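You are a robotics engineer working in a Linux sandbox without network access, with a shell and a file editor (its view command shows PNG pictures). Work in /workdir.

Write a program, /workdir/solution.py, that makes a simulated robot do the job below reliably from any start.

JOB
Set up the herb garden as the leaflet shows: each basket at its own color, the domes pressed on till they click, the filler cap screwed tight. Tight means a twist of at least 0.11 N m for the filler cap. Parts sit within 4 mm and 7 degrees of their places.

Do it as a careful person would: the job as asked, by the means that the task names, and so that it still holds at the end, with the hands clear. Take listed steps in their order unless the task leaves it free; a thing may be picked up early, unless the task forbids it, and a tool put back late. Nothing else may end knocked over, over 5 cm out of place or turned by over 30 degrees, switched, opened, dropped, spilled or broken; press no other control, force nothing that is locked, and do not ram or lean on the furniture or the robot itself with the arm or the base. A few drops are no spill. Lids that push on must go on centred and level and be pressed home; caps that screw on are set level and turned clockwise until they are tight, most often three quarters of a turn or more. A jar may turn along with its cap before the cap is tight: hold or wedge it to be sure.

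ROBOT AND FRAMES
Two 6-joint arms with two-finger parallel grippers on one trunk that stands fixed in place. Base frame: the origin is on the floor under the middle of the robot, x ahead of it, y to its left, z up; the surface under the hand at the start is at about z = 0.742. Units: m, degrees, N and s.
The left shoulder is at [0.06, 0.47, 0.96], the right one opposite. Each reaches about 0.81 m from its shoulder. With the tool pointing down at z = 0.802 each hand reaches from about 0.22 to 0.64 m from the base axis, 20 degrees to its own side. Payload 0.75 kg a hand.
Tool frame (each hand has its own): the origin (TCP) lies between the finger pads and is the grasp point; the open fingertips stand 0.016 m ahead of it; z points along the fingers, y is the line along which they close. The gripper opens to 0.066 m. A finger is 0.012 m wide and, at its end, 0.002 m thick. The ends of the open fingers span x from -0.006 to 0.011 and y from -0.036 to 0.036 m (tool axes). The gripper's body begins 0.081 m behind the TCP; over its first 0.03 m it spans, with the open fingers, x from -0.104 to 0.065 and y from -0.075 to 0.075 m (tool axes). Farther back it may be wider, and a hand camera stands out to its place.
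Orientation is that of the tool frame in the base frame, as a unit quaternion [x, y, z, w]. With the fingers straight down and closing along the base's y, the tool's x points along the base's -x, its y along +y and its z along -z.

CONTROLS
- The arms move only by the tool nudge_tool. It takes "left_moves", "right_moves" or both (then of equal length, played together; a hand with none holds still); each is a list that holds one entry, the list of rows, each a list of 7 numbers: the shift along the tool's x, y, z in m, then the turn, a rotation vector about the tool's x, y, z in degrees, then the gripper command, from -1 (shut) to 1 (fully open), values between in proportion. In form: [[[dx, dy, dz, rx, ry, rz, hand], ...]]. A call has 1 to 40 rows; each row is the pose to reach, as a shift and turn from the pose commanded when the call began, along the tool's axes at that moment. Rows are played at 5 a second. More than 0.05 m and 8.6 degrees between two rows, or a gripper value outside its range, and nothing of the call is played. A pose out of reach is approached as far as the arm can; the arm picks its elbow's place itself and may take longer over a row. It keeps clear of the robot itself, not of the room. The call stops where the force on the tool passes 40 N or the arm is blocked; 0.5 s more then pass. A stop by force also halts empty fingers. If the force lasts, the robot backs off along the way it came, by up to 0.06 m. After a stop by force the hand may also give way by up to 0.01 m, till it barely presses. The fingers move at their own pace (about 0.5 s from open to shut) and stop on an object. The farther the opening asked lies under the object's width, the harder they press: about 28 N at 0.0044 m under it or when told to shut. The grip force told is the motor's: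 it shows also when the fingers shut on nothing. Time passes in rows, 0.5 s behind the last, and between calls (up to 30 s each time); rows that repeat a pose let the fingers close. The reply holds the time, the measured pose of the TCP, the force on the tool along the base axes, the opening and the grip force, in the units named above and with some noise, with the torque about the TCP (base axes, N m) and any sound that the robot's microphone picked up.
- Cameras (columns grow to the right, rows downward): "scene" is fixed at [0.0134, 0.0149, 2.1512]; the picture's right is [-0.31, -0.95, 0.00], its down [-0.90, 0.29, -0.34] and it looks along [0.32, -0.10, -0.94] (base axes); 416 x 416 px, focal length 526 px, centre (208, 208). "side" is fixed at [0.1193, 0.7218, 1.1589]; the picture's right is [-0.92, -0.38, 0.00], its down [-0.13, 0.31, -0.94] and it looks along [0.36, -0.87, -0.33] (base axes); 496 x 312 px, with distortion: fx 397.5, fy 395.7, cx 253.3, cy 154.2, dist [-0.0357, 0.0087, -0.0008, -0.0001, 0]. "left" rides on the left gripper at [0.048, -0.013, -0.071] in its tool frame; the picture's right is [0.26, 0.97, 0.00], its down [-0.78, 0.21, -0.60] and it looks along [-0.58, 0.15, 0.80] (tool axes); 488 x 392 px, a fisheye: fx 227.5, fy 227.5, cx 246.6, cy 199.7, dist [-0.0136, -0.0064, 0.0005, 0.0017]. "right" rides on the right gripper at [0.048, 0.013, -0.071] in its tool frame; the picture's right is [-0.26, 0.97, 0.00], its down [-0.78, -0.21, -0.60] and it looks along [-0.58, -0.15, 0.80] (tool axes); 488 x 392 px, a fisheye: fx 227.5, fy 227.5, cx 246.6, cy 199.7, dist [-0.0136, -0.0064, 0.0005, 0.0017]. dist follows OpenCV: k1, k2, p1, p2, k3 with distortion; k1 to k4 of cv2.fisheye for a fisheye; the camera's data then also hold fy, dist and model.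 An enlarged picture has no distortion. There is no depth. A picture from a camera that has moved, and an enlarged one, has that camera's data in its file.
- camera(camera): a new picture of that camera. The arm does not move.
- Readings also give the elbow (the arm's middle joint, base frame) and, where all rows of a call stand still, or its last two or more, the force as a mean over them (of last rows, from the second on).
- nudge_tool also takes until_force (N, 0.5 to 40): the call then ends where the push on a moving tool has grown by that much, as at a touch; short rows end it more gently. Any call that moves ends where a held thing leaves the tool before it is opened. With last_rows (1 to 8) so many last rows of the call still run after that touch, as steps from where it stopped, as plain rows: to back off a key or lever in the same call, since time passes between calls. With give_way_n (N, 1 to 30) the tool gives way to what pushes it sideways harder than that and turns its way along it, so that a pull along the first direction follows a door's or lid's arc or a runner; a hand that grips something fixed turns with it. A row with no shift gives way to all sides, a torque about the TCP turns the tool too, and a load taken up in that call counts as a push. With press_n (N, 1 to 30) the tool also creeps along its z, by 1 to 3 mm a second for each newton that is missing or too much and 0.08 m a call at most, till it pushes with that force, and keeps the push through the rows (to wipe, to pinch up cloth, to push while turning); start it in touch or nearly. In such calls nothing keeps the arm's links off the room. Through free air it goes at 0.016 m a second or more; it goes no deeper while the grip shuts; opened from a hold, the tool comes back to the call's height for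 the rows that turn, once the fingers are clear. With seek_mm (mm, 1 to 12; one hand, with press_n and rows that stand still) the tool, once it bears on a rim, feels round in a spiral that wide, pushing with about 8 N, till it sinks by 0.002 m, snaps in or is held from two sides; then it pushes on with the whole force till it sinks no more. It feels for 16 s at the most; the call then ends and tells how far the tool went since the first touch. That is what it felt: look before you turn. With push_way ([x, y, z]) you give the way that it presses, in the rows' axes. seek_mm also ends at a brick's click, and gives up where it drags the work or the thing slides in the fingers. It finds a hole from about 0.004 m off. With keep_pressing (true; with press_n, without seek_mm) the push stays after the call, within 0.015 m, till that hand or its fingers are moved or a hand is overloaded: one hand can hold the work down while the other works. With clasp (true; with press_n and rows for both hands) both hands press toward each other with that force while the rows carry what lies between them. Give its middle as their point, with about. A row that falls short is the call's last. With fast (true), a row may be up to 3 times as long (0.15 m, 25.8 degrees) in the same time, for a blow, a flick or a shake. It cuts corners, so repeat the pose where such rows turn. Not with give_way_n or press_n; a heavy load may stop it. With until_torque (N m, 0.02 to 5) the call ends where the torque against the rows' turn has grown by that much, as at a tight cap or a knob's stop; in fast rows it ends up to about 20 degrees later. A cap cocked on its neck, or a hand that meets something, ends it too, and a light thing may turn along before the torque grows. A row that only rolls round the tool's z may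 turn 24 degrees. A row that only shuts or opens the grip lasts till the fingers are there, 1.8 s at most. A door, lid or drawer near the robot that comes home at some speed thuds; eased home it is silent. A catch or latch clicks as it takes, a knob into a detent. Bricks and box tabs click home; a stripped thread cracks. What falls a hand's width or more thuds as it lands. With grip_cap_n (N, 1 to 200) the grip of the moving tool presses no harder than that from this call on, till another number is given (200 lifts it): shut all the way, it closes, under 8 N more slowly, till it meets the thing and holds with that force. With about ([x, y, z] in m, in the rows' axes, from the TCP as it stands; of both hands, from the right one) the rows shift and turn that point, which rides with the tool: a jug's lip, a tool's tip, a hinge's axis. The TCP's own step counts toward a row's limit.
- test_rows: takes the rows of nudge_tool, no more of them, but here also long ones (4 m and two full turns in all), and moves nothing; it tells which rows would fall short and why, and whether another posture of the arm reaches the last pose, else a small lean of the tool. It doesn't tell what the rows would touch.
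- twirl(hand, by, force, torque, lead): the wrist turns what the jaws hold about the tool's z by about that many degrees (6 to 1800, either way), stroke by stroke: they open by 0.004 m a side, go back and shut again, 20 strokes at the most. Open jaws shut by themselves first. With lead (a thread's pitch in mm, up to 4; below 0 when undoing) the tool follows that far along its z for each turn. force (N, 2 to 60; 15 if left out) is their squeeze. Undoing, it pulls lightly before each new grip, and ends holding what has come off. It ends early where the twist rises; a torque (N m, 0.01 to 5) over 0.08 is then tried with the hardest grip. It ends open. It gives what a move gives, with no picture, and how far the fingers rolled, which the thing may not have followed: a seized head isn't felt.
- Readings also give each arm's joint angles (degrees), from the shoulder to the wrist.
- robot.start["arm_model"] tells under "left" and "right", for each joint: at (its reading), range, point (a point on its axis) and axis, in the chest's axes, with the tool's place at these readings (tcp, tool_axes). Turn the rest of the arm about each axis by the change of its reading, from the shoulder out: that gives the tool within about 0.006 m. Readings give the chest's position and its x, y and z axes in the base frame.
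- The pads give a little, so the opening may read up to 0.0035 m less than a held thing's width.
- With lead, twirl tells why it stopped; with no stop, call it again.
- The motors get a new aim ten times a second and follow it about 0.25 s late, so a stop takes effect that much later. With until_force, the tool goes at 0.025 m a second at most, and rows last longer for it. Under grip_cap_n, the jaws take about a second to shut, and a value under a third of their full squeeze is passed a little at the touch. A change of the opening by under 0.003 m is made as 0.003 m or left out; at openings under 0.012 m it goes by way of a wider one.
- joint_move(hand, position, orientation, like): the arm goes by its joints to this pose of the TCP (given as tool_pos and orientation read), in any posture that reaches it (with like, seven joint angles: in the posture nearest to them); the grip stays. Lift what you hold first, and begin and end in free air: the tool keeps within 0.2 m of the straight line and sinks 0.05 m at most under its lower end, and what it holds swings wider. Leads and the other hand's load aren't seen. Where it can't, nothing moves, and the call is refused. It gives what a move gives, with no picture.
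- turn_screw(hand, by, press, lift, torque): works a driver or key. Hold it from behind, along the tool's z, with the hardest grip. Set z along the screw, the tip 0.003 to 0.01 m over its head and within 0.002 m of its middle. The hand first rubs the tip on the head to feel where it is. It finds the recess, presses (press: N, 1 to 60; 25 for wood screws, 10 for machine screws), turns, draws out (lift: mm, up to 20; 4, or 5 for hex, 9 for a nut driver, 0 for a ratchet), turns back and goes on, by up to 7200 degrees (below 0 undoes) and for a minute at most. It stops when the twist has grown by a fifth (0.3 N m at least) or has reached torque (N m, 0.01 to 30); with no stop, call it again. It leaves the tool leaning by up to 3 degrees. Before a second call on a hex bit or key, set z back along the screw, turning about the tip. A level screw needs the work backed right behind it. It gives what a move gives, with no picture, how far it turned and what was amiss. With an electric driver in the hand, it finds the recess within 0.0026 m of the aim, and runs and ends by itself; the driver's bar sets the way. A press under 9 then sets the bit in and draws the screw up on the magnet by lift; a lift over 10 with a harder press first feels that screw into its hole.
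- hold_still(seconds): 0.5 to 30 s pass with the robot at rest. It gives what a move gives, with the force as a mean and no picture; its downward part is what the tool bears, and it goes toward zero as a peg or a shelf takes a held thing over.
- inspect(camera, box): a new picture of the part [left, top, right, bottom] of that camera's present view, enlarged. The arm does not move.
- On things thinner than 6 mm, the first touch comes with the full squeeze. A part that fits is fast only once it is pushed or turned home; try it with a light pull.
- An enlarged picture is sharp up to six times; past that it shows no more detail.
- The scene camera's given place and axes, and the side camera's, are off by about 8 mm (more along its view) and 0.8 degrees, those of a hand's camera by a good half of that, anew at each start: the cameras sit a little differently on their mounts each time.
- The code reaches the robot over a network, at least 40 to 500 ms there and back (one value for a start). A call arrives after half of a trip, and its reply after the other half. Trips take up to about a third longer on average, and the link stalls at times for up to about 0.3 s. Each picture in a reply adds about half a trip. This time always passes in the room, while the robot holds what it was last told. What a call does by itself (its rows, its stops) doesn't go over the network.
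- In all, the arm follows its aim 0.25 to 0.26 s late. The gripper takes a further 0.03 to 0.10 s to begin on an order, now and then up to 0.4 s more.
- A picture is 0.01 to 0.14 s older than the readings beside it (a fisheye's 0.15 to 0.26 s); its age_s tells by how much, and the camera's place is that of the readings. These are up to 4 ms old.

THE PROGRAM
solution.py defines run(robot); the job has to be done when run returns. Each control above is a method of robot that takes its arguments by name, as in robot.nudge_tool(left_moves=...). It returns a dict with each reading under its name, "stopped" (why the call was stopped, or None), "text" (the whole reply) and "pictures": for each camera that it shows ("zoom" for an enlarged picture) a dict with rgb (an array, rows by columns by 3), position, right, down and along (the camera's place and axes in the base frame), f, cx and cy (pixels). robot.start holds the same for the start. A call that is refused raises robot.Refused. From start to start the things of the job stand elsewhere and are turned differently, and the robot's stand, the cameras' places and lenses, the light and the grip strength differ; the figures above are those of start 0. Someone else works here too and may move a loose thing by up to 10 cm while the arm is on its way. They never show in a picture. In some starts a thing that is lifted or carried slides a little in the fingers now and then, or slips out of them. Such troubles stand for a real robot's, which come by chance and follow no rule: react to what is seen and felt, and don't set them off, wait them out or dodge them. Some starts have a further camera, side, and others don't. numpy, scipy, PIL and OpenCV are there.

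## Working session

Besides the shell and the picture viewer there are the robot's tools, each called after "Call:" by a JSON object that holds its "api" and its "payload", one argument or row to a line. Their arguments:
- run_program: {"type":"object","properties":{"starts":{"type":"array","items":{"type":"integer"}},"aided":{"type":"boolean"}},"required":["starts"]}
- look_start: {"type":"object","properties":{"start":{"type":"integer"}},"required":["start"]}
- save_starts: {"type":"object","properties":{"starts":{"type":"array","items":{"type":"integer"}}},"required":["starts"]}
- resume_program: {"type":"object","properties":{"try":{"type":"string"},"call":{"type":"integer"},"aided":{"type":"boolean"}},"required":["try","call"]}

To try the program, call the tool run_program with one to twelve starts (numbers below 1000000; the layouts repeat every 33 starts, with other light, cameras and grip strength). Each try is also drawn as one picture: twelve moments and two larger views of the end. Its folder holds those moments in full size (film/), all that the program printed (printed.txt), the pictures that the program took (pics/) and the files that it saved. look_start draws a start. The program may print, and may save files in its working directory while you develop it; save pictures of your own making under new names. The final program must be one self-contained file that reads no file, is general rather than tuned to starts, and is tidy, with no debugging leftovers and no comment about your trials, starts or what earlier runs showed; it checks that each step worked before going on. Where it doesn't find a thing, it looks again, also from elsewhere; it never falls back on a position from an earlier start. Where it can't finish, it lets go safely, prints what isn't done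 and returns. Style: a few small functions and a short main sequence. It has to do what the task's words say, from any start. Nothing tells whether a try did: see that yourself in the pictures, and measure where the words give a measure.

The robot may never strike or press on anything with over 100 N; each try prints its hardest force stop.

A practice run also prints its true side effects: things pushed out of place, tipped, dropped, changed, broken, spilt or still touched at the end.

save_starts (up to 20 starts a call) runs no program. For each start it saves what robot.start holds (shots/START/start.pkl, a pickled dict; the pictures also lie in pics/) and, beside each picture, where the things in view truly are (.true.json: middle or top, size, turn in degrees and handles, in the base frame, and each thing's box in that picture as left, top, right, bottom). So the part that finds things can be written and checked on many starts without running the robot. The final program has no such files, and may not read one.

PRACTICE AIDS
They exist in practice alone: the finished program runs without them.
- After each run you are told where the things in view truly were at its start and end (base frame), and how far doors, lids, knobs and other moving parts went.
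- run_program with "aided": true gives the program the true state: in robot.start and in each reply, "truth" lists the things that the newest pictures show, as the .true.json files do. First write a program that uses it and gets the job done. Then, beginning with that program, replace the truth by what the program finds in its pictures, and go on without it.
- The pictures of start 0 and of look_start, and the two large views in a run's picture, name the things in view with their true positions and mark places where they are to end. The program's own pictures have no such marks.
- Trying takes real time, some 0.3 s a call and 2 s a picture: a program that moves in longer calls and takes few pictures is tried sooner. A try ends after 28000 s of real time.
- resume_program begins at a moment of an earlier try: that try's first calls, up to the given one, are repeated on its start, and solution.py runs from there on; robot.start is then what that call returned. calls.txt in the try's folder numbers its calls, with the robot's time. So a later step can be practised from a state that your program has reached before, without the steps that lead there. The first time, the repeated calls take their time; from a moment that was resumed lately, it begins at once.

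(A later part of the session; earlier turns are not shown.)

```bash
cd /workdir && cat src/a_kin.py src/b_shape.py src/c_*.py src/d_fit.py
```

```text
from functools import cache, cached_property
from itertools import islice, product

import cv2
import numpy as np
from scipy import ndimage
from scipy.optimize import linear_sum_assignment
from scipy.spatial import ConvexHull
from scipy.spatial.transform import Rotation

MM, DEG = 0.001, np.pi / 180
X, Y, Z = np.eye(3)


# ---------------------------------------------------------------- poses

def rot(vector):
    return cv2.Rodrigues(np.asarray(vector, float))[0]


def rotvec(matrix):
    return Rotation.from_matrix(matrix[:3, :3]).as_rotvec()


def pose(place=(0, 0, 0), turn=(0, 0, 0)):
    """4 x 4 pose from a place and a rotation vector or matrix."""
    T = np.eye(4)
    T[:3, :3] = turn if np.ndim(turn) == 2 else rot(turn)
    T[:3, 3] = place
    return T


def inv(T):
    return pose(-T[:3, :3].T @ T[:3, 3], T[:3, :3].T)


def apply(T, points):
    return np.asarray(points, float) @ T[:3, :3].T + T[:3, 3]


def raised(T, height):
    return pose(height * Z) @ T


def unit(v):
    v = np.asarray(v, float)
    return v / np.maximum(np.linalg.norm(v, axis=-1, keepdims=True), 1e-12)


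def cross(a, b):
    return np.array([a[1] * b[2] - a[2] * b[1], a[2] * b[0] - a[0] * b[2], a[0] * b[1] - a[1] * b[0]])


def wrap(angle):
    return (angle + np.pi) % (2 * np.pi) - np.pi


# ---------------------------------------------------------------- shapes

class Solid:
    """Convex body, given by its corners in mm."""

    def __init__(self, corners):
        self.corners = np.asarray(corners, float) * MM
        self.planes = np.unique(ConvexHull(self.corners).equations.round(6), axis=0)
        self.middle = (self.corners.max(0) + self.corners.min(0)) / 2
        self.radius = np.linalg.norm(self.corners - self.middle, axis=1).max()

    def distance(self, points):
        return (points @ self.planes[:, :3].T + self.planes[:, 3]).max(-1)

    def hides(self, points, eye, margin):
        """Which points cannot be seen from the eye, with the body grown by the margin."""
        sight = self.middle - eye
        if sight @ sight - (unit(points - eye) @ sight).max(initial=0) ** 2 > (self.radius + margin) ** 2:
            return False
        start = points @ self.planes[:, :3].T + self.planes[:, 3] - margin
        rate = (eye - points) @ self.planes[:, :3].T
        meet = -start / np.where(np.abs(rate) < 1e-12, 1e-12, rate)
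        enter = np.where(rate < 0, meet, 0).max(1)
        leave = np.where(rate >= 0, meet, 1).min(1)
        return np.maximum(enter, 0) < np.minimum(leave, 1)


def box(x0, x1, y0, y1, z0, z1):
    return Solid([(x, y, z) for x in (x0, x1) for y in (y0, y1) for z in (z0, z1)])


def cone(r0, z0, r1, z1, x=0, y=0):
    turns = np.arange(16) * np.pi / 8
    return Solid([(x + r * np.cos(a), y + r * np.sin(a), z) for r, z in ((r0, z0), (r1, z1)) for a in turns])


def spokes(count):
    a = (np.arange(count) + 0.5) * 2 * np.pi / count
    return np.column_stack([np.cos(a), np.sin(a), 0 * a])


class Shape:
    """A part's bodies and the edges that it shows in a picture; sizes are given in mm.

    Each edge point has a tangent and an outward direction. Its step tells whether the picture
    gets darker (-1) or brighter (+1) outward, or 0 where that depends on the background.
    """

    def __init__(self, *solids):
        self.solids, self.sides, self.shoulders = list(solids), [], []
        self.edges = np.zeros((0, 10))

    def add(self, points, tangents, outward, step):
        columns = [np.broadcast_to(c, (len(points), 3)) for c in (points * MM, tangents, outward)]
        self.edges = np.vstack([self.edges, np.column_stack(columns + [np.full(len(points), step)])])

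    def line(self, a, b, count, outward=Z, step=0):
        a, b = np.array(a, float), np.array(b, float)
        self.add(a + (np.arange(count)[:, None] + 0.5) / count * (b - a), unit(b - a), outward, step)

    def frame(self, x0, x1, y0, y1, z, counts, step=0, gap=0):
        self.line((x0 + gap, y0, z), (x1 - gap, y0, z), counts[0], -Y, step)
        self.line((x0 + gap, y1, z), (x1 - gap, y1, z), counts[0], Y, step)
        self.line((x0, y0 + gap, z), (x0, y1 - gap, z), counts[1], -X, step)
        self.line((x1, y0 + gap, z), (x1, y1 - gap, z), counts[1], X, step)

    def circle(self, r, z, count, x=0, y=0, step=0):
        out = spokes(count)
        self.add(out * r + (x, y, z), np.cross(Z, out), out, step)

    def side(self, a, ra, b, rb, count):
        """Outline of a round or tapered rod from a to b."""
        self.sides.append((np.array(a) * MM, ra * MM, np.array(b) * MM, rb * MM, count))

    def shoulder(self, radius, z, rounding, count):
        """Outline of the rounded upper edge of a round body."""
        self.shoulders.append((radius * MM, z * MM, rounding * MM, count))

    def block(self, x0, x1, y0, y1, z0, z1, r, counts):
        """A box whose edges are rounded by r; its outline is that of twelve rods."""
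        low, high = np.array([x0, y0, z0]) + r, np.array([x1, y1, z1]) - r
        inner = [np.where(np.array(c), high, low) for c in np.ndindex(2, 2, 2)]
        self.solids.append(Solid([c + s * r * axis for c in inner for axis in np.eye(3) for s in (-1, 1)]))
        for a in inner:
            for axis in range(3):
                if a[axis] == low[axis] and counts[axis]:
                    self.side(a, r, np.where(np.arange(3) == axis, high, a), r, counts[axis])

    def corners(self):
        return np.vstack([solid.corners for solid in self.solids])

    @cached_property
    def dots(self):
        """Points along all edges of the bodies, to test for room."""
        dots = []
        for solid in self.solids:
            hull = ConvexHull(solid.corners)
            for face, k in np.ndindex(hull.neighbors.shape):
                other = hull.neighbors[face, k]
                if other > face and hull.equations[face, :3] @ hull.equations[other, :3] < 0.9:
                    a, b = solid.corners[np.delete(hull.simplices[face], k)]
                    dots += list(np.linspace(a, b, int(np.linalg.norm(a - b) / 0.011) + 2))
        return np.unique(np.round(dots, 4), axis=0)

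    def distance(self, points):
        corners = self.corners()
        gaps = np.maximum(corners.min(0) - points, points - corners.max(0)).max(-1)
        near = gaps < 0.03
        gaps[near] = np.min([solid.distance(points[near]) for solid in self.solids], 0)
        return gaps

    def seen_from(self, eye):
        """Rows of point, tangent, outward direction and step, for an eye in the part's frame."""
        rows = [self.edges]
        for a, ra, b, rb, count in self.sides:
            length = np.linalg.norm(b - a)
            axis = (b - a) / length
            height = (eye - a) @ axis
            toward = eye - a - height * axis
            cos = np.clip((ra + (rb - ra) * height / length) / max(np.linalg.norm(toward), 1e-9), -1, 1)
            toward = unit(toward)
            across = np.sqrt(1 - cos * cos) * cross(axis, toward)
            share = (np.arange(count)[:, None] + 0.5) / count
            for out in (cos * toward + across, cos * toward - across):
                p, q = a + ra * out, b + rb * out
                row = np.zeros((count, 10))
                row[:, :3], row[:, 3:6], row[:, 6:9] = p + share * (q - p), unit(q - p), out
                rows.append(row)
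        for radius, z, rounding, count in self.shoulders:
            out = spokes(count)
            ahead, up = out @ eye - radius, eye[2] - z
            rise = np.arctan2(up, ahead) - np.arccos(np.minimum(rounding / np.hypot(up, ahead), 1))
            normals = np.cos(rise)[:, None] * out + np.sin(rise)[:, None] * Z
            row = np.column_stack([radius * out + z * Z + rounding * normals, np.cross(Z, out), normals, 0 * rise])
            rows.append(row[(rise > 0) & (rise < np.pi / 2)])
        return np.vstack(rows)

    def hides(self, points, eye, margin):
        hidden = np.zeros(len(points), bool)
        for solid in self.solids:
            hidden |= solid.hides(points, eye, margin)
        return hidden


# ---------------------------------------------------------------- pictures

class View:
    """A picture with its lens and the camera's pose as the robot gives it."""

    def __init__(self, picture, camera, whole=None):
        self.rgb = np.asarray(picture['rgb'], np.float32)
        self.size = np.array(self.rgb.shape[1::-1])
        self.f = np.array([picture['f'], picture.get('fy', picture['f'])])
        self.centre = np.array([picture['cx'], picture['cy']]) - 0.5
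        self.fisheye = picture['dist'] if picture.get('model') == 'fisheye' else None
        axes = np.column_stack([picture['right'], picture['down'], picture['along']])
        self.given = pose(picture['position'], Rotation.from_matrix(axes).as_matrix())
        self.camera, self.aim = camera, inv((whole or self).given) @ self.given

    @property
    def T(self):
        return self.camera.T @ self.aim

    def pixels(self, points):
        """Pixels of points in the base frame."""
        return self.project(apply(inv(self.T), points))

    def project(self, points):
        """Pixels of points in the camera's frame."""
        flat, depth = points[..., :2], points[..., 2:]
        if self.fisheye is None:
            return self.centre + self.f * flat / np.maximum(depth, 1e-3)
        r = np.hypot(flat[..., :1], flat[..., 1:]) + 1e-12
        angle = np.arctan2(r, depth)
        return self.centre + self.f * flat * (self.bend(angle) * angle / r)

    def bend(self, angle):
        k, square = self.fisheye, np.minimum(angle, 1.4) ** 2
        return 1 + square * (k[0] + square * (k[1] + square * (k[2] + square * k[3])))

    def rays(self, pixels):
        flat = (np.asarray(pixels, float) - self.centre) / self.f
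        if self.fisheye is None:
            return unit(np.concatenate([flat, np.ones_like(flat[..., :1])], -1))
        angle = r = np.linalg.norm(flat, axis=-1, keepdims=True) + 1e-12
        for _ in range(4):
            angle = r / self.bend(angle)
        return np.concatenate([flat / r * np.sin(angle), np.cos(angle)], -1)

    def shows(self, pixels, border=3):
        inside = ((pixels > border) & (pixels < self.size - 1 - border)).all(-1)
        if self.fisheye is not None:
            inside &= np.linalg.norm(pixels - self.centre, axis=-1) < 0.49 * self.size[0] - border
        return inside

    def margin(self, points):
        """How far inside the picture these points of the base frame lie, in pixels."""
        pixels = self.pixels(points)
        return np.minimum(pixels, self.size - pixels).min()

    def sample(self, pixels, image=None):
        image = self.rgb if image is None else image
        grid = np.asarray(pixels, np.float32).reshape(len(pixels), -1, 2)
        values = cv2.remap(image, grid, None, cv2.INTER_LINEAR, borderMode=cv2.BORDER_REPLICATE)
        return values.reshape(np.shape(pixels)[:-1] + image.shape[2:])

    def outline(self, edges, T):
        """Pixels and outward normals of edge points of a part whose pose in the camera is T."""
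        points = apply(T, edges[:, :3])
        pixels = self.project(points)
        along = unit(self.project(points + 1e-4 * edges[:, 3:6] @ T[:3, :3].T) - pixels)
        outward = self.project(points + 1e-4 * edges[:, 6:9] @ T[:3, :3].T) - pixels
        normals = along[:, ::-1] * (1, -1)
        return pixels, normals * np.where((normals * outward).sum(1) < 0, -1, 1)[:, None]

    def steps(self, pixels, normals, signs, reach):
        """Offsets and strengths of the colour steps along each normal, a row for each point."""
        offsets = np.arange(-np.ceil(reach) - 1.5, np.ceil(reach) + 1.6, 0.5)
        line = pixels[:, None] + offsets[:, None] * normals[:, None]
        along = (normals[:, ::-1] * (1, -1))[:, None]
        colours = sum(self.sample(line + k * along) for k in (-1, 0, 1)) / 3
        colours = ndimage.gaussian_filter1d(colours, 0.8, axis=1, mode='nearest')
        slope = colours[:, 2:] - colours[:, :-2]
        light = slope.mean(2)
        size = np.sqrt(light ** 2 + 2 * slope.var(2))
        before, here, after = size[:, :-2], size[:, 1:-1], size[:, 2:]
        peak = (here > before) & (here >= after) & (light[:, 1:-1] * signs[:, None] >= 0)
        shift = 0.25 * (after - before) / np.maximum(2 * here - before - after, 1e-6)
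        strength = np.where(peak, here / (colours[:, 2:-2].mean(2) + 40), 0)
        return offsets[2:-2] + np.clip(shift, -0.5, 0.5), strength


# ---------------------------------------------------------------- fitting outlines

def twist(T):
    return np.r_[T[:3, 3], rotvec(T)]


def moved(T, step):
    """The pose T after a small shift and turn along its own axes."""
    return T @ pose(step[:3], step[3:])


def carry(T):
    """Takes a small shift and turn in T's axes into those of the frame that T is given in."""
    A = np.zeros((6, 6))
    A[:3, :3] = A[3:, 3:] = T[:3, :3]
    A[:3, 3:] = np.cross(T[:3, 3], T[:3, :3].T).T
    return A


def spread(mm, degrees):
    """Covariance of a pose from its standard deviations."""
    return np.diag(np.r_[np.broadcast_to(mm, 3) * MM, np.broadcast_to(degrees, 3) * DEG] ** 2)


def slopes(view, points, normals, T):
    """How far each edge point moves along its normal, in pixels, for each small change of T."""
    local = apply(T, points)
    shifts = view.project(local[:, None] + 1e-5 * T[:3, :3].T) - view.project(local)[:, None]
    linear = (shifts * normals[:, None]).sum(2) / 1e-5
    return np.hstack([linear, np.cross(points, linear)])


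def search(view, edges, T, cov):
    """The pose within the spread cov around T at which most edge points lie on a colour step."""
    edges = edges[::len(edges) // 150 + 1]
    pixels, normals = view.outline(edges, T)
    root = np.linalg.cholesky(cov + 1e-14 * np.eye(6))
    J = slopes(view, edges[:, :3], normals, T) @ root
    reach = int(np.clip(3.5 * np.linalg.norm(J, axis=1).max() + 3, 4, 70))
    offsets, strengths = view.steps(pixels, normals, edges[:, 9], reach)
    marks = np.sqrt(np.clip((strengths - 0.008) / 0.06, 0, 1)).astype(np.float32)
    _, sizes, axes = np.linalg.svd(J / np.sqrt(len(J)), full_matrices=False)
    rows, rng = np.arange(len(edges)), np.random.default_rng(0)
    best, width, count = np.zeros((1, 6)), np.inf, 3000
    for blur in np.maximum(sizes[0] / np.array([5, 8, 14, 25, 50]), 0.7):
        soft = np.minimum(cv2.GaussianBlur(marks, (0, 1), 2 * blur) * 5 * blur, 1)
        soft = soft - 0.5 * np.minimum(cv2.GaussianBlur(marks, (0, 1), 8 * blur) * 5 * blur, 1)
        noise = rng.standard_normal((count, len(sizes))) * np.minimum(width / (sizes + 1e-9), 1.2 if count > 1500 else 0.4)
        tries = np.vstack([best, best[rng.integers(len(best), size=count)] + noise @ axes])
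        columns = np.clip((2 * tries @ J.T + marks.shape[1] / 2).astype(int), 0, marks.shape[1] - 1)
        scores = soft[rows, columns].mean(1) - 0.004 * (tries ** 2).sum(1)
        best, width, count = tries[np.argsort(-scores)[:30]], blur, 1000
    return moved(T, root @ best[0])


def stretches(pixels, normals):
    """How much of the outline each edge point stands for; edges that fall together count once."""
    gaps = pixels - pixels[:, None]
    in_line = (np.abs((gaps * normals[:, None]).sum(2)) < 1.5) & (np.abs(normals @ normals.T) > 0.9)
    return 1 / (in_line * np.exp(-(gaps ** 2).sum(2) / 128)).sum(1)


class Fit:
    """Pose T of a part in a camera, found from a guess with the spread cov.

    share is the part of its outline that was found, and merit ranks fits of one part in one picture. info is the
    inverse covariance that the picture alone gives, pull the step from T to the picture's own best pose, times info.
    """

    def __init__(self, view, frame, edges_at, guess, cov):
        self.view, self.frame, self.T = view, frame, guess
        self.share, self.merit, self.count, self.middle = 0.0, -np.inf, 0, np.zeros(3)
        edges = edges_at(guess)
        if len(edges) < 8:
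            return
        T, prior = search(view, edges, guess, cov), np.linalg.inv(cov + 1e-14 * np.eye(6))
        for reach in (3, 2, 1.2):
            edges = edges_at(T)
            if len(edges) < 8:
                return
            pixels, normals = view.outline(edges, T)
            J = slopes(view, edges[:, :3], normals, T)
            grain = np.hypot(0.45, 0.2 * MM * np.linalg.norm(J[:, :3], axis=1))
            offsets, strengths = view.steps(pixels, normals, edges[:, 9], 3 * reach * grain.max())
            rows, step = np.arange(len(edges)), np.zeros(6)
            for _ in range(3):
                gaps = (offsets - (J @ step)[:, None]) / grain[:, None]
                pick = (np.minimum(strengths, 0.1) * np.exp(-0.25 * (gaps / reach) ** 2)).argmax(1)
                gap, clear = gaps[rows, pick], np.clip(strengths[rows, pick] / 0.015 - 0.5, 0, 1)
                weights = clear / (1 + (gap / reach) ** 2) ** 2 / grain ** 2 * min(0.5, 40 / len(edges))
                info, pull = J.T @ (J * weights[:, None]), J.T @ (weights * offsets[rows, pick])
                step = np.linalg.solve(info + prior, pull + prior @ twist(inv(T) @ guess))
            T = moved(T, step)
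        self.T, self.info, self.pull, self.count = T, info, pull - info @ step, len(edges)
        self.pixels, self.middle, self.found = pixels, edges[:, :3].mean(0), clear * (np.abs(gap) < 2)
        lengths = stretches(pixels, normals)
        hits = np.sqrt(np.clip((strengths[rows, pick] - 0.008) / 0.03, 1e-6, 1)) * np.exp(-(gap / 1.7) ** 2)
        self.share, self.merit = self.found @ lengths / lengths.sum(), np.log(hits @ lengths / np.sqrt(lengths.sum()) + 1e-9)


def wide_fit(view, frame, edges_at, cov, tries):
    """The best fit from several starts within a spread that is too wide for one; a far one has less merit."""
    def worth(fit):
        off = twist(inv(guess) @ fit.T)
        return fit.merit - 0.06 * np.sqrt(off @ np.linalg.solve(cov, off))
    guess = inv(view.T) @ frame.T
    edges = edges_at(guess)
    fits = [Fit(view, frame, lambda T: edges[::len(edges) // 300 + 1], moved(guess, step * (k > 0)), cov / 6)
            for k, step in enumerate(np.random.default_rng(0).multivariate_normal(np.zeros(6), cov, tries))]
    fit = Fit(view, frame, edges_at, max(fits, key=worth).T, cov / 16)
    fit.merit = worth(fit)
    return fit
```

```bash
cd /workdir && cat src/e_parts.py src/f_chain.py src/g_belief.py
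```

```text
# ---------------------------------------------------------------- the kit (mm; z up from each part's foot)

RIM, FLOOR, CRADLE, SOCKET, SOCKET_FLOOR = 67, 6, (-70, 24), (0, 67.5), 30
LIP, DECK_TOP, NECK, NECK_TOP = 6.5, 10.7, (100, 33), 19.7
HOLES = [(57 * k, -12) for k in range(-2, 3)]
FLANGE, LAMP_SOCKET = 36, (0, 46)


def tank_shape():
    s = Shape(box(-150, 150, -55, -51, 0, 65.4), box(-150, 150, 51, 55, 0, 65.4), box(-150, -146, -55, 55, 0, 65.4),
              box(146, 150, -55, 55, 0, 65.4), box(-150, 150, -55, 55, 0, FLOOR), box(-15.5, 15.5, 55, 80, 0, 65.7))
    s.frame(-150, 150, -55, 55, 65.4, (30, 14), gap=6)
    s.frame(-146.2, 146.2, -51.2, 51.2, 65.4, (10, 4), 1, gap=6)
    s.frame(-150, 150, -55, 55, 0.2, (20, 8), gap=6)
    s.frame(-11.4, 11.4, 59.2, 75.9, 65.7, (7, 6), 1, gap=1)
    s.line((-15, 80, 65.7), (15, 80, 65.7), 6, Y)
    x, y = CRADLE
    for e in (-1, 1):
        s.line((e * 15.5, 57, 65.7), (e * 15.5, 80, 65.7), 5, e * X)
        s.line((e * 15.5, 80, 5), (e * 15.5, 80, 65), 5, e * X)
        s.line((x + e * 24, y - 17, 13.8), (x + e * 24, y + 17, 13.8), 4, e * X)
        for f in (-1, 1):
            s.line((x + e * 14, y + f * 19, 13.8), (x + e * 22, y + f * 19, 13.8), 2, f * Y)
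    return s


def deck_shape():
    s = Shape(box(-150, 150, -55, 55, LIP, DECK_TOP), cone(12, DECK_TOP, 12, NECK_TOP, *NECK),
              box(-145, 145, -50, 50, 0, LIP))
    s.frame(-150, 150, -55, 55, DECK_TOP, (30, 12), 1, gap=2)
    s.frame(-150, 150, -55, 55, LIP, (30, 12), 1, gap=2)
    for x, y in HOLES:
        s.circle(15.5, DECK_TOP, 16, x, y)
        s.frame(x - 22.1, x + 22.1, -52, -36.7, DECK_TOP + 0.2, (6, 3), -1, gap=1)
    s.circle(12, NECK_TOP, 12, *NECK)
    s.circle(9, NECK_TOP, 12, *NECK, step=1)
    s.block(-29.8, 29.8, 22, 34, 7, 30.8, 2.5, (4, 1, 1))
    return s


def basket_shape():
    s = Shape(cone(12.4, 0, 14.7, FLANGE), cone(21, FLANGE, 21, 39), cone(15.5, 39, 15.5, 50))
    for r, z, count in ((15.5, 50, 24), (13.4, 50, 24), (21, FLANGE, 32), (21, 39, 32), (12.4, 0.2, 24)):
        s.circle(r, z, count)
    s.side((0, 0, 0), 12.4, (0, 0, FLANGE), 14.7, 8)
    s.side((0, 0, 39), 15.5, (0, 0, 50), 15.5, 3)
    return s


def sponge_shape():
    s = Shape(cone(9.1, 0, 11.9, 34), cone(11.9, 34, 11.8, 56))
    s.circle(11.8, 56, 24)
    s.circle(9.1, 0.1, 24)
    s.circle(3, 56.1, 6, step=1)
    s.side((0, 0, 0), 9.1, (0, 0, 34), 11.9, 10)
    s.side((0, 0, 34), 11.9, (0, 0, 56), 11.8, 7)
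    return s


def dome_shape():
    s = Shape(cone(19.1, 0, 18.95, 21), cone(18.95, 21, 15.8, 28.3), cone(15.8, 28.3, 8.4, 31.5))
    s.circle(19.1, 0.1, 48)
    s.side((0, 0, 0), 19.1, (0, 0, 21), 18.95, 8)
    s.shoulder(8.45, 21, 10.5, 40)
    return s


def pump_shape():
    s = Shape(cone(5, 34, 5, 46))
    s.block(-19.9, 19.9, -14.9, 14.9, 0, 33.8, 2.5, (10, 8, 8))
    s.circle(5, 46, 14)
    s.circle(3.2, 46, 10, step=1)
    return s


def cap_shape():
    s = Shape(cone(16.5, 0, 16.2, 15.3), cone(16.2, 15.3, 4, 17))
    s.circle(16.5, 0.2, 40)
    s.circle(16.2, 15.3, 32)
    s.side((0, 0, 0), 16.5, (0, 0, 14), 16.5, 5)
    return s


def post_shape():
    s = Shape()
    s.block(-10.9, 10.9, -7.9, 7.9, -79.9, 79.9, 0.5, (8, 6, 24))
    return s


def lamp_shape():
    s = Shape()
    s.block(-109.8, 109.8, -58.4, -12.6, 0.5, 18, 3, (30, 10, 2))
    s.block(-15, 15, -16, 37, 0.5, 18, 2, (0, 10, 0))
    s.block(-15.4, 15.4, 33.6, 58.4, 0, 31.2, 0.7, (8, 6, 6))
    for x in np.linspace(50, 90, 7):
        for e in (-1, 1):
            s.frame(e * x - 0.9, e * x + 0.9, -49, -22, 18.1, (1, 2), 1)
    return s


def leaflet_shape():
    s = Shape(Solid([(x, y, z) for x in (-210, 210) for y, z in ((0, 0), (0, 4), (150.5, 265), (150.5, 0))]))
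    s.line((-210, 0, 3), (210, 0, 3), 30, -Y)
    s.line((-210, 150.5, 265), (210, 150.5, 265), 30, Y)
    for e in (-1, 1):
        s.line((e * 210, 0, 4), (e * 210, 150.5, 265), 20, e * X)
    return s


TIP, OPEN, SPARE = np.array([4.2, 0, 15]) * MM, 66 * MM, 10 * MM


@cache
def finger_shape(width):
    """Both fingers in the tool's frame, at an opening in mm."""
    s = Shape()
    for e in (-1, 1):
        def at(x, y, z):
            return np.array([x, e * (y + width / 2), z])
        tip = [at(x, y, 16.3) for x in (-0.6, 8.9) for y in (0, 1.7)]
        root = [at(x, y, z) for x, z in ((19.3, -38), (-26, -53), (19, -53)) for y in (6.3, 26.7)]
        bulge = [at(x, y, z) for x, z in ((19, -38), (27.5, -48), (27, -55), (-26, -53), (20, -82), (-20, -82))
                 for y in (7, 27)]
        s.solids += [Solid(tip + root), Solid(bulge)]
        s.line(at(8, 0, 16.5), at(0.3, -0.2, 16.1), 8, Z, 1)
        s.line(at(-0.6, -0.2, 16), at(-25.1, 6.6, -51), 24, -X, 1)
        s.line(at(8.7, 1.66, 16.54), at(16.6, 20.5, -24.1), 20, e * Y, 1)
        s.line(at(11, 1.17, 5.7), at(19.3, 5.9, -37.6), 6, X)
        s.line(at(2.3, 1.9, -2), at(-16.8, 7.1, -55), 8, X)
    return s


@cache
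def gripper_shape(width):
    """Fingers, rail, camera, side block and wrist."""
    return Shape(*finger_shape(width).solids, box(-25, 25, -75, 75, -105, -81), box(38, 65, -25, 25, -90, -67),
                 box(-104, -50, -24, 24, -150, -97), box(-34, 34, -40, 40, -220, -105))


def gripper_dots(width):
    return gripper_shape(round(min(width, OPEN) / MM)).dots


def turns(count):
    return [pose(turn=Z * 2 * np.pi * k / count) for k in range(count)]


class Grip:
    """A way to hold a part: the tool's pose in the part's frame, with the fingertips at a point in mm.
    Tilted fingers reach a little past that point."""

    def __init__(self, point, width, heading, tilt, cost):
        self.T = (pose(np.array(point) * MM, Z * heading * DEG) @ pose(4 * MM * np.sin(tilt * DEG) * X, Y * (180 - tilt) * DEG)
                  @ pose(-TIP))
        self.width, self.cost = width * MM, cost


def grips(point, width, headings=(0,), tilts=range(-40, 51, 10), cost=0):
    return [Grip(point, width, heading, tilt, cost) for heading in headings for tilt in tilts]


class Kind:
    """What is known of a sort of part: alike are the turns that leave it the same; its weight and the squeeze
    that it bears are in N. Its feet are the points that go into its seat, by depth and with so much play, in mm.
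    rests are the turns in degrees with which it can lie on the table, the usual one first."""

    def __init__(self, shape, alike, ways=(), weight=0, squeeze=28, depth=0, play=1, feet=(0 * X,), rests=(0 * X,)):
        self.shape, self.alike, self.round = shape, np.array(alike), len(alike) > 4
        self.weight, self.squeeze = weight, squeeze
        self.depth, self.play, self.feet = depth * MM, play * MM, np.array(feet) * MM
        self.grips = [grip for grip in ways if shape.distance(apply(grip.T, gripper_dots(grip.width + SPARE))).min() > MM]
        self.rests = [self.lying(turn * DEG) for turn in rests]
        self.middle = (shape.corners().max(0) + shape.corners().min(0)) / 2

    def lying(self, turn):
        """The part's pose on the table after this turn."""
        return pose(-Z * apply(pose(turn=turn), self.shape.corners())[:, 2].min(), turn)


ROUND = turns(24)
LEAFLET, TANK = Kind(leaflet_shape(), turns(1)), Kind(tank_shape(), turns(1))
PUMP = Kind(pump_shape(), turns(2), grips((0, 0, 24), 40, (90,)) + grips((0, 0, 24), 30), weight=0.6, depth=8,
            feet=((-20, 0, 0), (20, 0, 0)), rests=(0 * X, 90 * X, 90 * Y))
DECK = Kind(deck_shape(), turns(1), grips((0, 28, 19), 12, (0, 180)), weight=2.2, depth=LIP,
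            feet=((-145, 0, 0), (145, 0, 0), (0, -50, 0), (0, 50, 0)))
CAP = Kind(cap_shape(), ROUND, grips((0, 0, 8), 33), squeeze=18, depth=3, rests=(0 * X, 90 * X))
BASKET = Kind(basket_shape(), ROUND, grips((0, 0, 45), 31), squeeze=15, depth=FLANGE, play=2, rests=(0 * X, 76.6 * X))
SPONGE = Kind(sponge_shape(), ROUND, grips((0, 0, 47), 24), squeeze=6, depth=47, play=2.5, rests=(0 * X, 86 * X))
DOME = Kind(dome_shape(), ROUND, grips((0, 0, 14), 37.5), squeeze=10, depth=11, play=1.2, rests=(0 * X, 90 * X))
POST = Kind(post_shape(), [T @ U for T in turns(2) for U in (pose(), pose(turn=X * np.pi))],
            grips((0, 0, 20), 22, (90,), range(-130, -29, 10)) + grips((0, 0, 20), 16, (0,), range(-130, -29, 10), 1),
            weight=0.6, depth=36, play=0.7, feet=((-11, 0, -80), (11, 0, -80)), rests=(90 * X, 90 * Y))
LAMP = Kind(lamp_shape(), turns(1), grips((0, 0, 8), 30, (90, -90)) + grips((0, 18, 8), 30, (90, -90), cost=2)
            + grips((30, -35.5, 8), 46, (0, 180), cost=2) + grips((-30, -35.5, 8), 46, (0, 180), cost=2),
            weight=1.5, depth=28, play=0.7, feet=((-11, 46, 0), (11, 46, 0)))


# ---------------------------------------------------------------- arm geometry

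AXES = np.array([Z, Y, Y, X, Y, X])
LINKS = np.array([(0, 0, 0), (0, 0, 0), (0.06, 0, 0.3), (0.2, 0, 0), (0.1, 0, 0), (0, 0, 0)])
HAND, FOLD = 0.1997, np.array([0, 0, np.pi / 2, 0, 0, 0])
LOWEST, HIGHEST = np.radians([(-175, -104, 2, -175, -105, -175), (175, 70, 178, 175, 126, 175)])
MASSES = np.array([0, 0.79, 0.32, 0.41, 0.12, 0.65])
CENTRES = np.array([(0, 0, 0, 1), (0.02, 0, 0.2, 1), (0.105, 0, 0, 1), (0.05, 0, 0, 1), (0.046, 0, 0.01, 1),
                    (0.11, 0, 0.01, 1)])


def chain(q):
    """Frames of the six links and of the tool, from the shoulder."""
    frames, T = [], np.eye(4)
    for axis, link, angle in zip(AXES, LINKS, q - FOLD):
        T = T @ pose(link, axis * angle)
        frames.append(T)
    return np.array(frames + [T @ pose(HAND * X, Y * np.pi / 2)])


def jacobian(frames):
    """Shift of the TCP and turn of the tool, in base axes, for each joint."""
    axes = np.einsum('nij,nj->ni', frames[:6, :3, :3], AXES)
    return np.vstack([np.cross(axes, frames[6, :3, 3] - frames[:6, :3, 3]).T, axes.T])


def joints_for(T):
    """Joint angles for tool poses given from the shoulder; nan where they are out of reach."""
    wrist = T[..., :3, 3] - HAND * T[..., :3, 2]
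    upper, lower, crank = np.linalg.norm(LINKS[2]), 0.3, np.arctan2(0.06, 0.3)
    span = np.linalg.norm(wrist, axis=-1)
    span = np.where((span < upper + lower) & (span > 0.05), span, np.nan)
    waist = np.arctan2(wrist[..., 1], wrist[..., 0])
    shoulder = np.arccos(wrist[..., 2] / span) - np.arccos((upper ** 2 + span ** 2 - lower ** 2) / (2 * upper * span))
    elbow = np.arccos((span ** 2 - upper ** 2 - lower ** 2) / (2 * upper * lower))
    pitch = shoulder + elbow
    along = np.stack([np.sin(pitch) * np.cos(waist), np.sin(pitch) * np.sin(waist), np.cos(pitch)], -1)
    across = np.stack([-np.sin(waist), np.cos(waist), 0 * waist], -1)
    R = np.stack([along, across, np.cross(along, across)], -2) @ T[..., :3, :3]
    return np.stack([waist, shoulder - crank, elbow + crank, np.arctan2(R[..., 1, 2], -R[..., 2, 2]),
                     np.arccos(R[..., 0, 2].clip(-1, 1)), np.arctan2(R[..., 0, 1], -R[..., 0, 0])], -1)


def within_limits(q, margin=0):
    return ((q > LOWEST + margin) & (q < HIGHEST - margin)).all(-1)


def weight(frames):
    """Torque of the arm's own weight at each joint."""
    loads = np.einsum('nij,nj->ni', frames[:6], CENTRES) * MASSES[:, None]
    loads = np.cumsum(loads[::-1], 0)[::-1]
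    moments = np.cross(loads[:, :3] - loads[:, 3:] * frames[:6, :3, 3], -9.81 * Z)
    return np.einsum('nij,nj,ni->n', frames[:6, :3, :3], AXES, moments)


# ---------------------------------------------------------------- where things are

class Belief:
    """Kalman filter over the poses of the parts, the cameras' mounts and the arms' errors."""

    def __init__(self):
        self.frames, self.cov = [], np.zeros((0, 0))

    def enter(self, frame):
        self.frames.append(frame)
        self.cov = np.pad(self.cov, (0, 6))
        return slice(len(self.cov) - 6, len(self.cov))

    def update(self, H, info, pull):
        gain = self.cov @ H.T @ np.linalg.inv(np.eye(len(H)) + info @ H @ self.cov @ H.T)
        self.cov -= gain @ info @ H @ self.cov
        self.cov = (self.cov + self.cov.T) / 2
        step = gain @ pull
        for frame in self.frames:
            frame.shift(step[frame.slot])


class Frame:
    """An uncertain pose within a parent frame."""

    def __init__(self, belief, parent, local, cov):
        self.belief, self.slot = belief, belief.enter(self)
        self.put(parent, local, cov)

    def put(self, parent, local, cov, keep=0.0):
        """Sets the pose anew, keeping only a share of what was known of it."""
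        self.parent, self.local = parent, local
        self.belief.cov[self.slot] *= keep
        self.belief.cov[:, self.slot] *= keep
        self.loosen((1 - keep ** 2) * cov)

    def loosen(self, cov):
        self.belief.cov[self.slot, self.slot] += cov

    def shift(self, step):
        self.local = moved(self.local, step)

    @property
    def T(self):
        return self.parent.T @ self.local if self.parent else self.local

    def motion(self):
        return carry(self.T)

    def slope(self):
        """How the frame moves in the base frame with each unknown of the filter."""
        H = self.parent.slope() if self.parent else np.zeros((6, len(self.belief.cov)))
        H[:, self.slot] = self.motion()
        return H

    def slope_in(self, other):
        """The same as seen from another frame, along this frame's own axes."""
        return carry(inv(self.T)) @ (self.slope() - other.slope())


class Joints(Frame):
    """The tool's pose from the shoulder. Its unknowns are the joints' zero errors, which leave the TCP
    in place at the home posture."""

    HOME = joints_for(pose((0.13, 0, -0.17), Y * np.pi))

    def __init__(self, belief, shoulder):
        super().__init__(belief, shoulder, pose(), np.diag(np.radians([0.9, 0.4, 0.4, 2.4, 2.4, 3.2]) ** 2))
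        self.read, self.zero = self.HOME, np.zeros(6)
        self.shift(0)

    def shift(self, step):
        self.zero = self.zero + step
        self.origin = pose((chain(self.HOME) - chain(self.HOME + self.zero))[6, :3, 3])
        self.local = self.origin @ chain(self.read + self.zero)[6]

    def motion(self):
        J = jacobian(chain(self.read + self.zero))
        J[:3] -= jacobian(chain(self.HOME + self.zero))[:3]
        return carry(pose(self.T[:3, 3])) @ J


def level(T, mm, degrees):
    """A spread given along the base's axes, in the axes of the pose T."""
    A = carry(pose(turn=T[:3, :3].T))
    return A @ spread(mm, degrees) @ A.T


class Part(Frame):
    """A thing of the kit. It has no parent while it is not known where it is; failed lists grips that went wrong."""

    def __init__(self, belief, name, kind, colour):
        super().__init__(belief, None, pose(), spread(0, 0))
        self.name, self.kind, self.colour, self.failed = name, kind, colour, []

    @property
    def located(self):
        return self.parent.located if isinstance(self.parent, Part) else self.parent is not None

    @property
    def middle(self):
        return apply(self.T, self.kind.middle)

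    def loosen(self, cov):
        free = np.r_[np.ones(5), not self.kind.round]
        super().loosen(cov * free * free[:, None])

    def attach(self, parent, mm, degrees, T=None):
        T = self.T if T is None else T
        self.put(parent, inv(parent.T) @ T, level(T, mm, degrees))

    def jolt(self):
        """How the part may move unnoticed: by sliding on the table, in the fingers or in its seat."""
        if not self.parent.parent:
            return level(self.T, (5, 5, 0.2), (0.2, 0.2, 4))
        if isinstance(self.parent, Part):
            return spread((1.5, 1.5, 3), 3)
        A = carry(inv(self.local) @ pose(TIP))
        return A @ spread((3, 0.5, 4), (4, 12, 4)) @ A.T

    def slide(self, mm, degrees):
        """Allows for the part having slid on what it stands on."""
        self.loosen(level(self.T, (mm, mm, 0), (0, 0, degrees)))


class Trouble(Exception):
    """A step did not go as planned."""


class Link:
    """Calls the robot's controls and counts the clicks that it hears."""

    def __init__(self, robot):
        self.robot, self.start, self.clicks = robot, robot.start, 0

    def call(self, control, **arguments):
        try:
            reply = getattr(self.robot, control)(**arguments)
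        except self.robot.Refused as refusal:
            raise Trouble(refusal) from refusal
        self.clicks += any(sound in reply['text'] for sound in ('click', 'snap'))
        return reply


class Camera(Frame):
    def __init__(self, link, name, belief, parent, local, cov):
        super().__init__(belief, parent, local, cov)
        self.link, self.name, self.fingers = link, name, Shape()

    def shoot(self):
        self.whole = View(self.link.call('camera', camera=self.name)['pictures'][self.name], self)
        return self.whole

    def zoom(self, middle, half):
        """An enlarged picture of a square of the last whole one."""
        size = self.whole.size
        half = np.clip(half, size[0] / 12, size.min() / 2)
        middle = np.clip(middle, half, size - half)
        reply = self.link.call('inspect', camera=self.name, box=np.r_[middle - half, middle + half].astype(int).tolist())
        return View(reply['pictures']['zoom'], self, self.whole)
```

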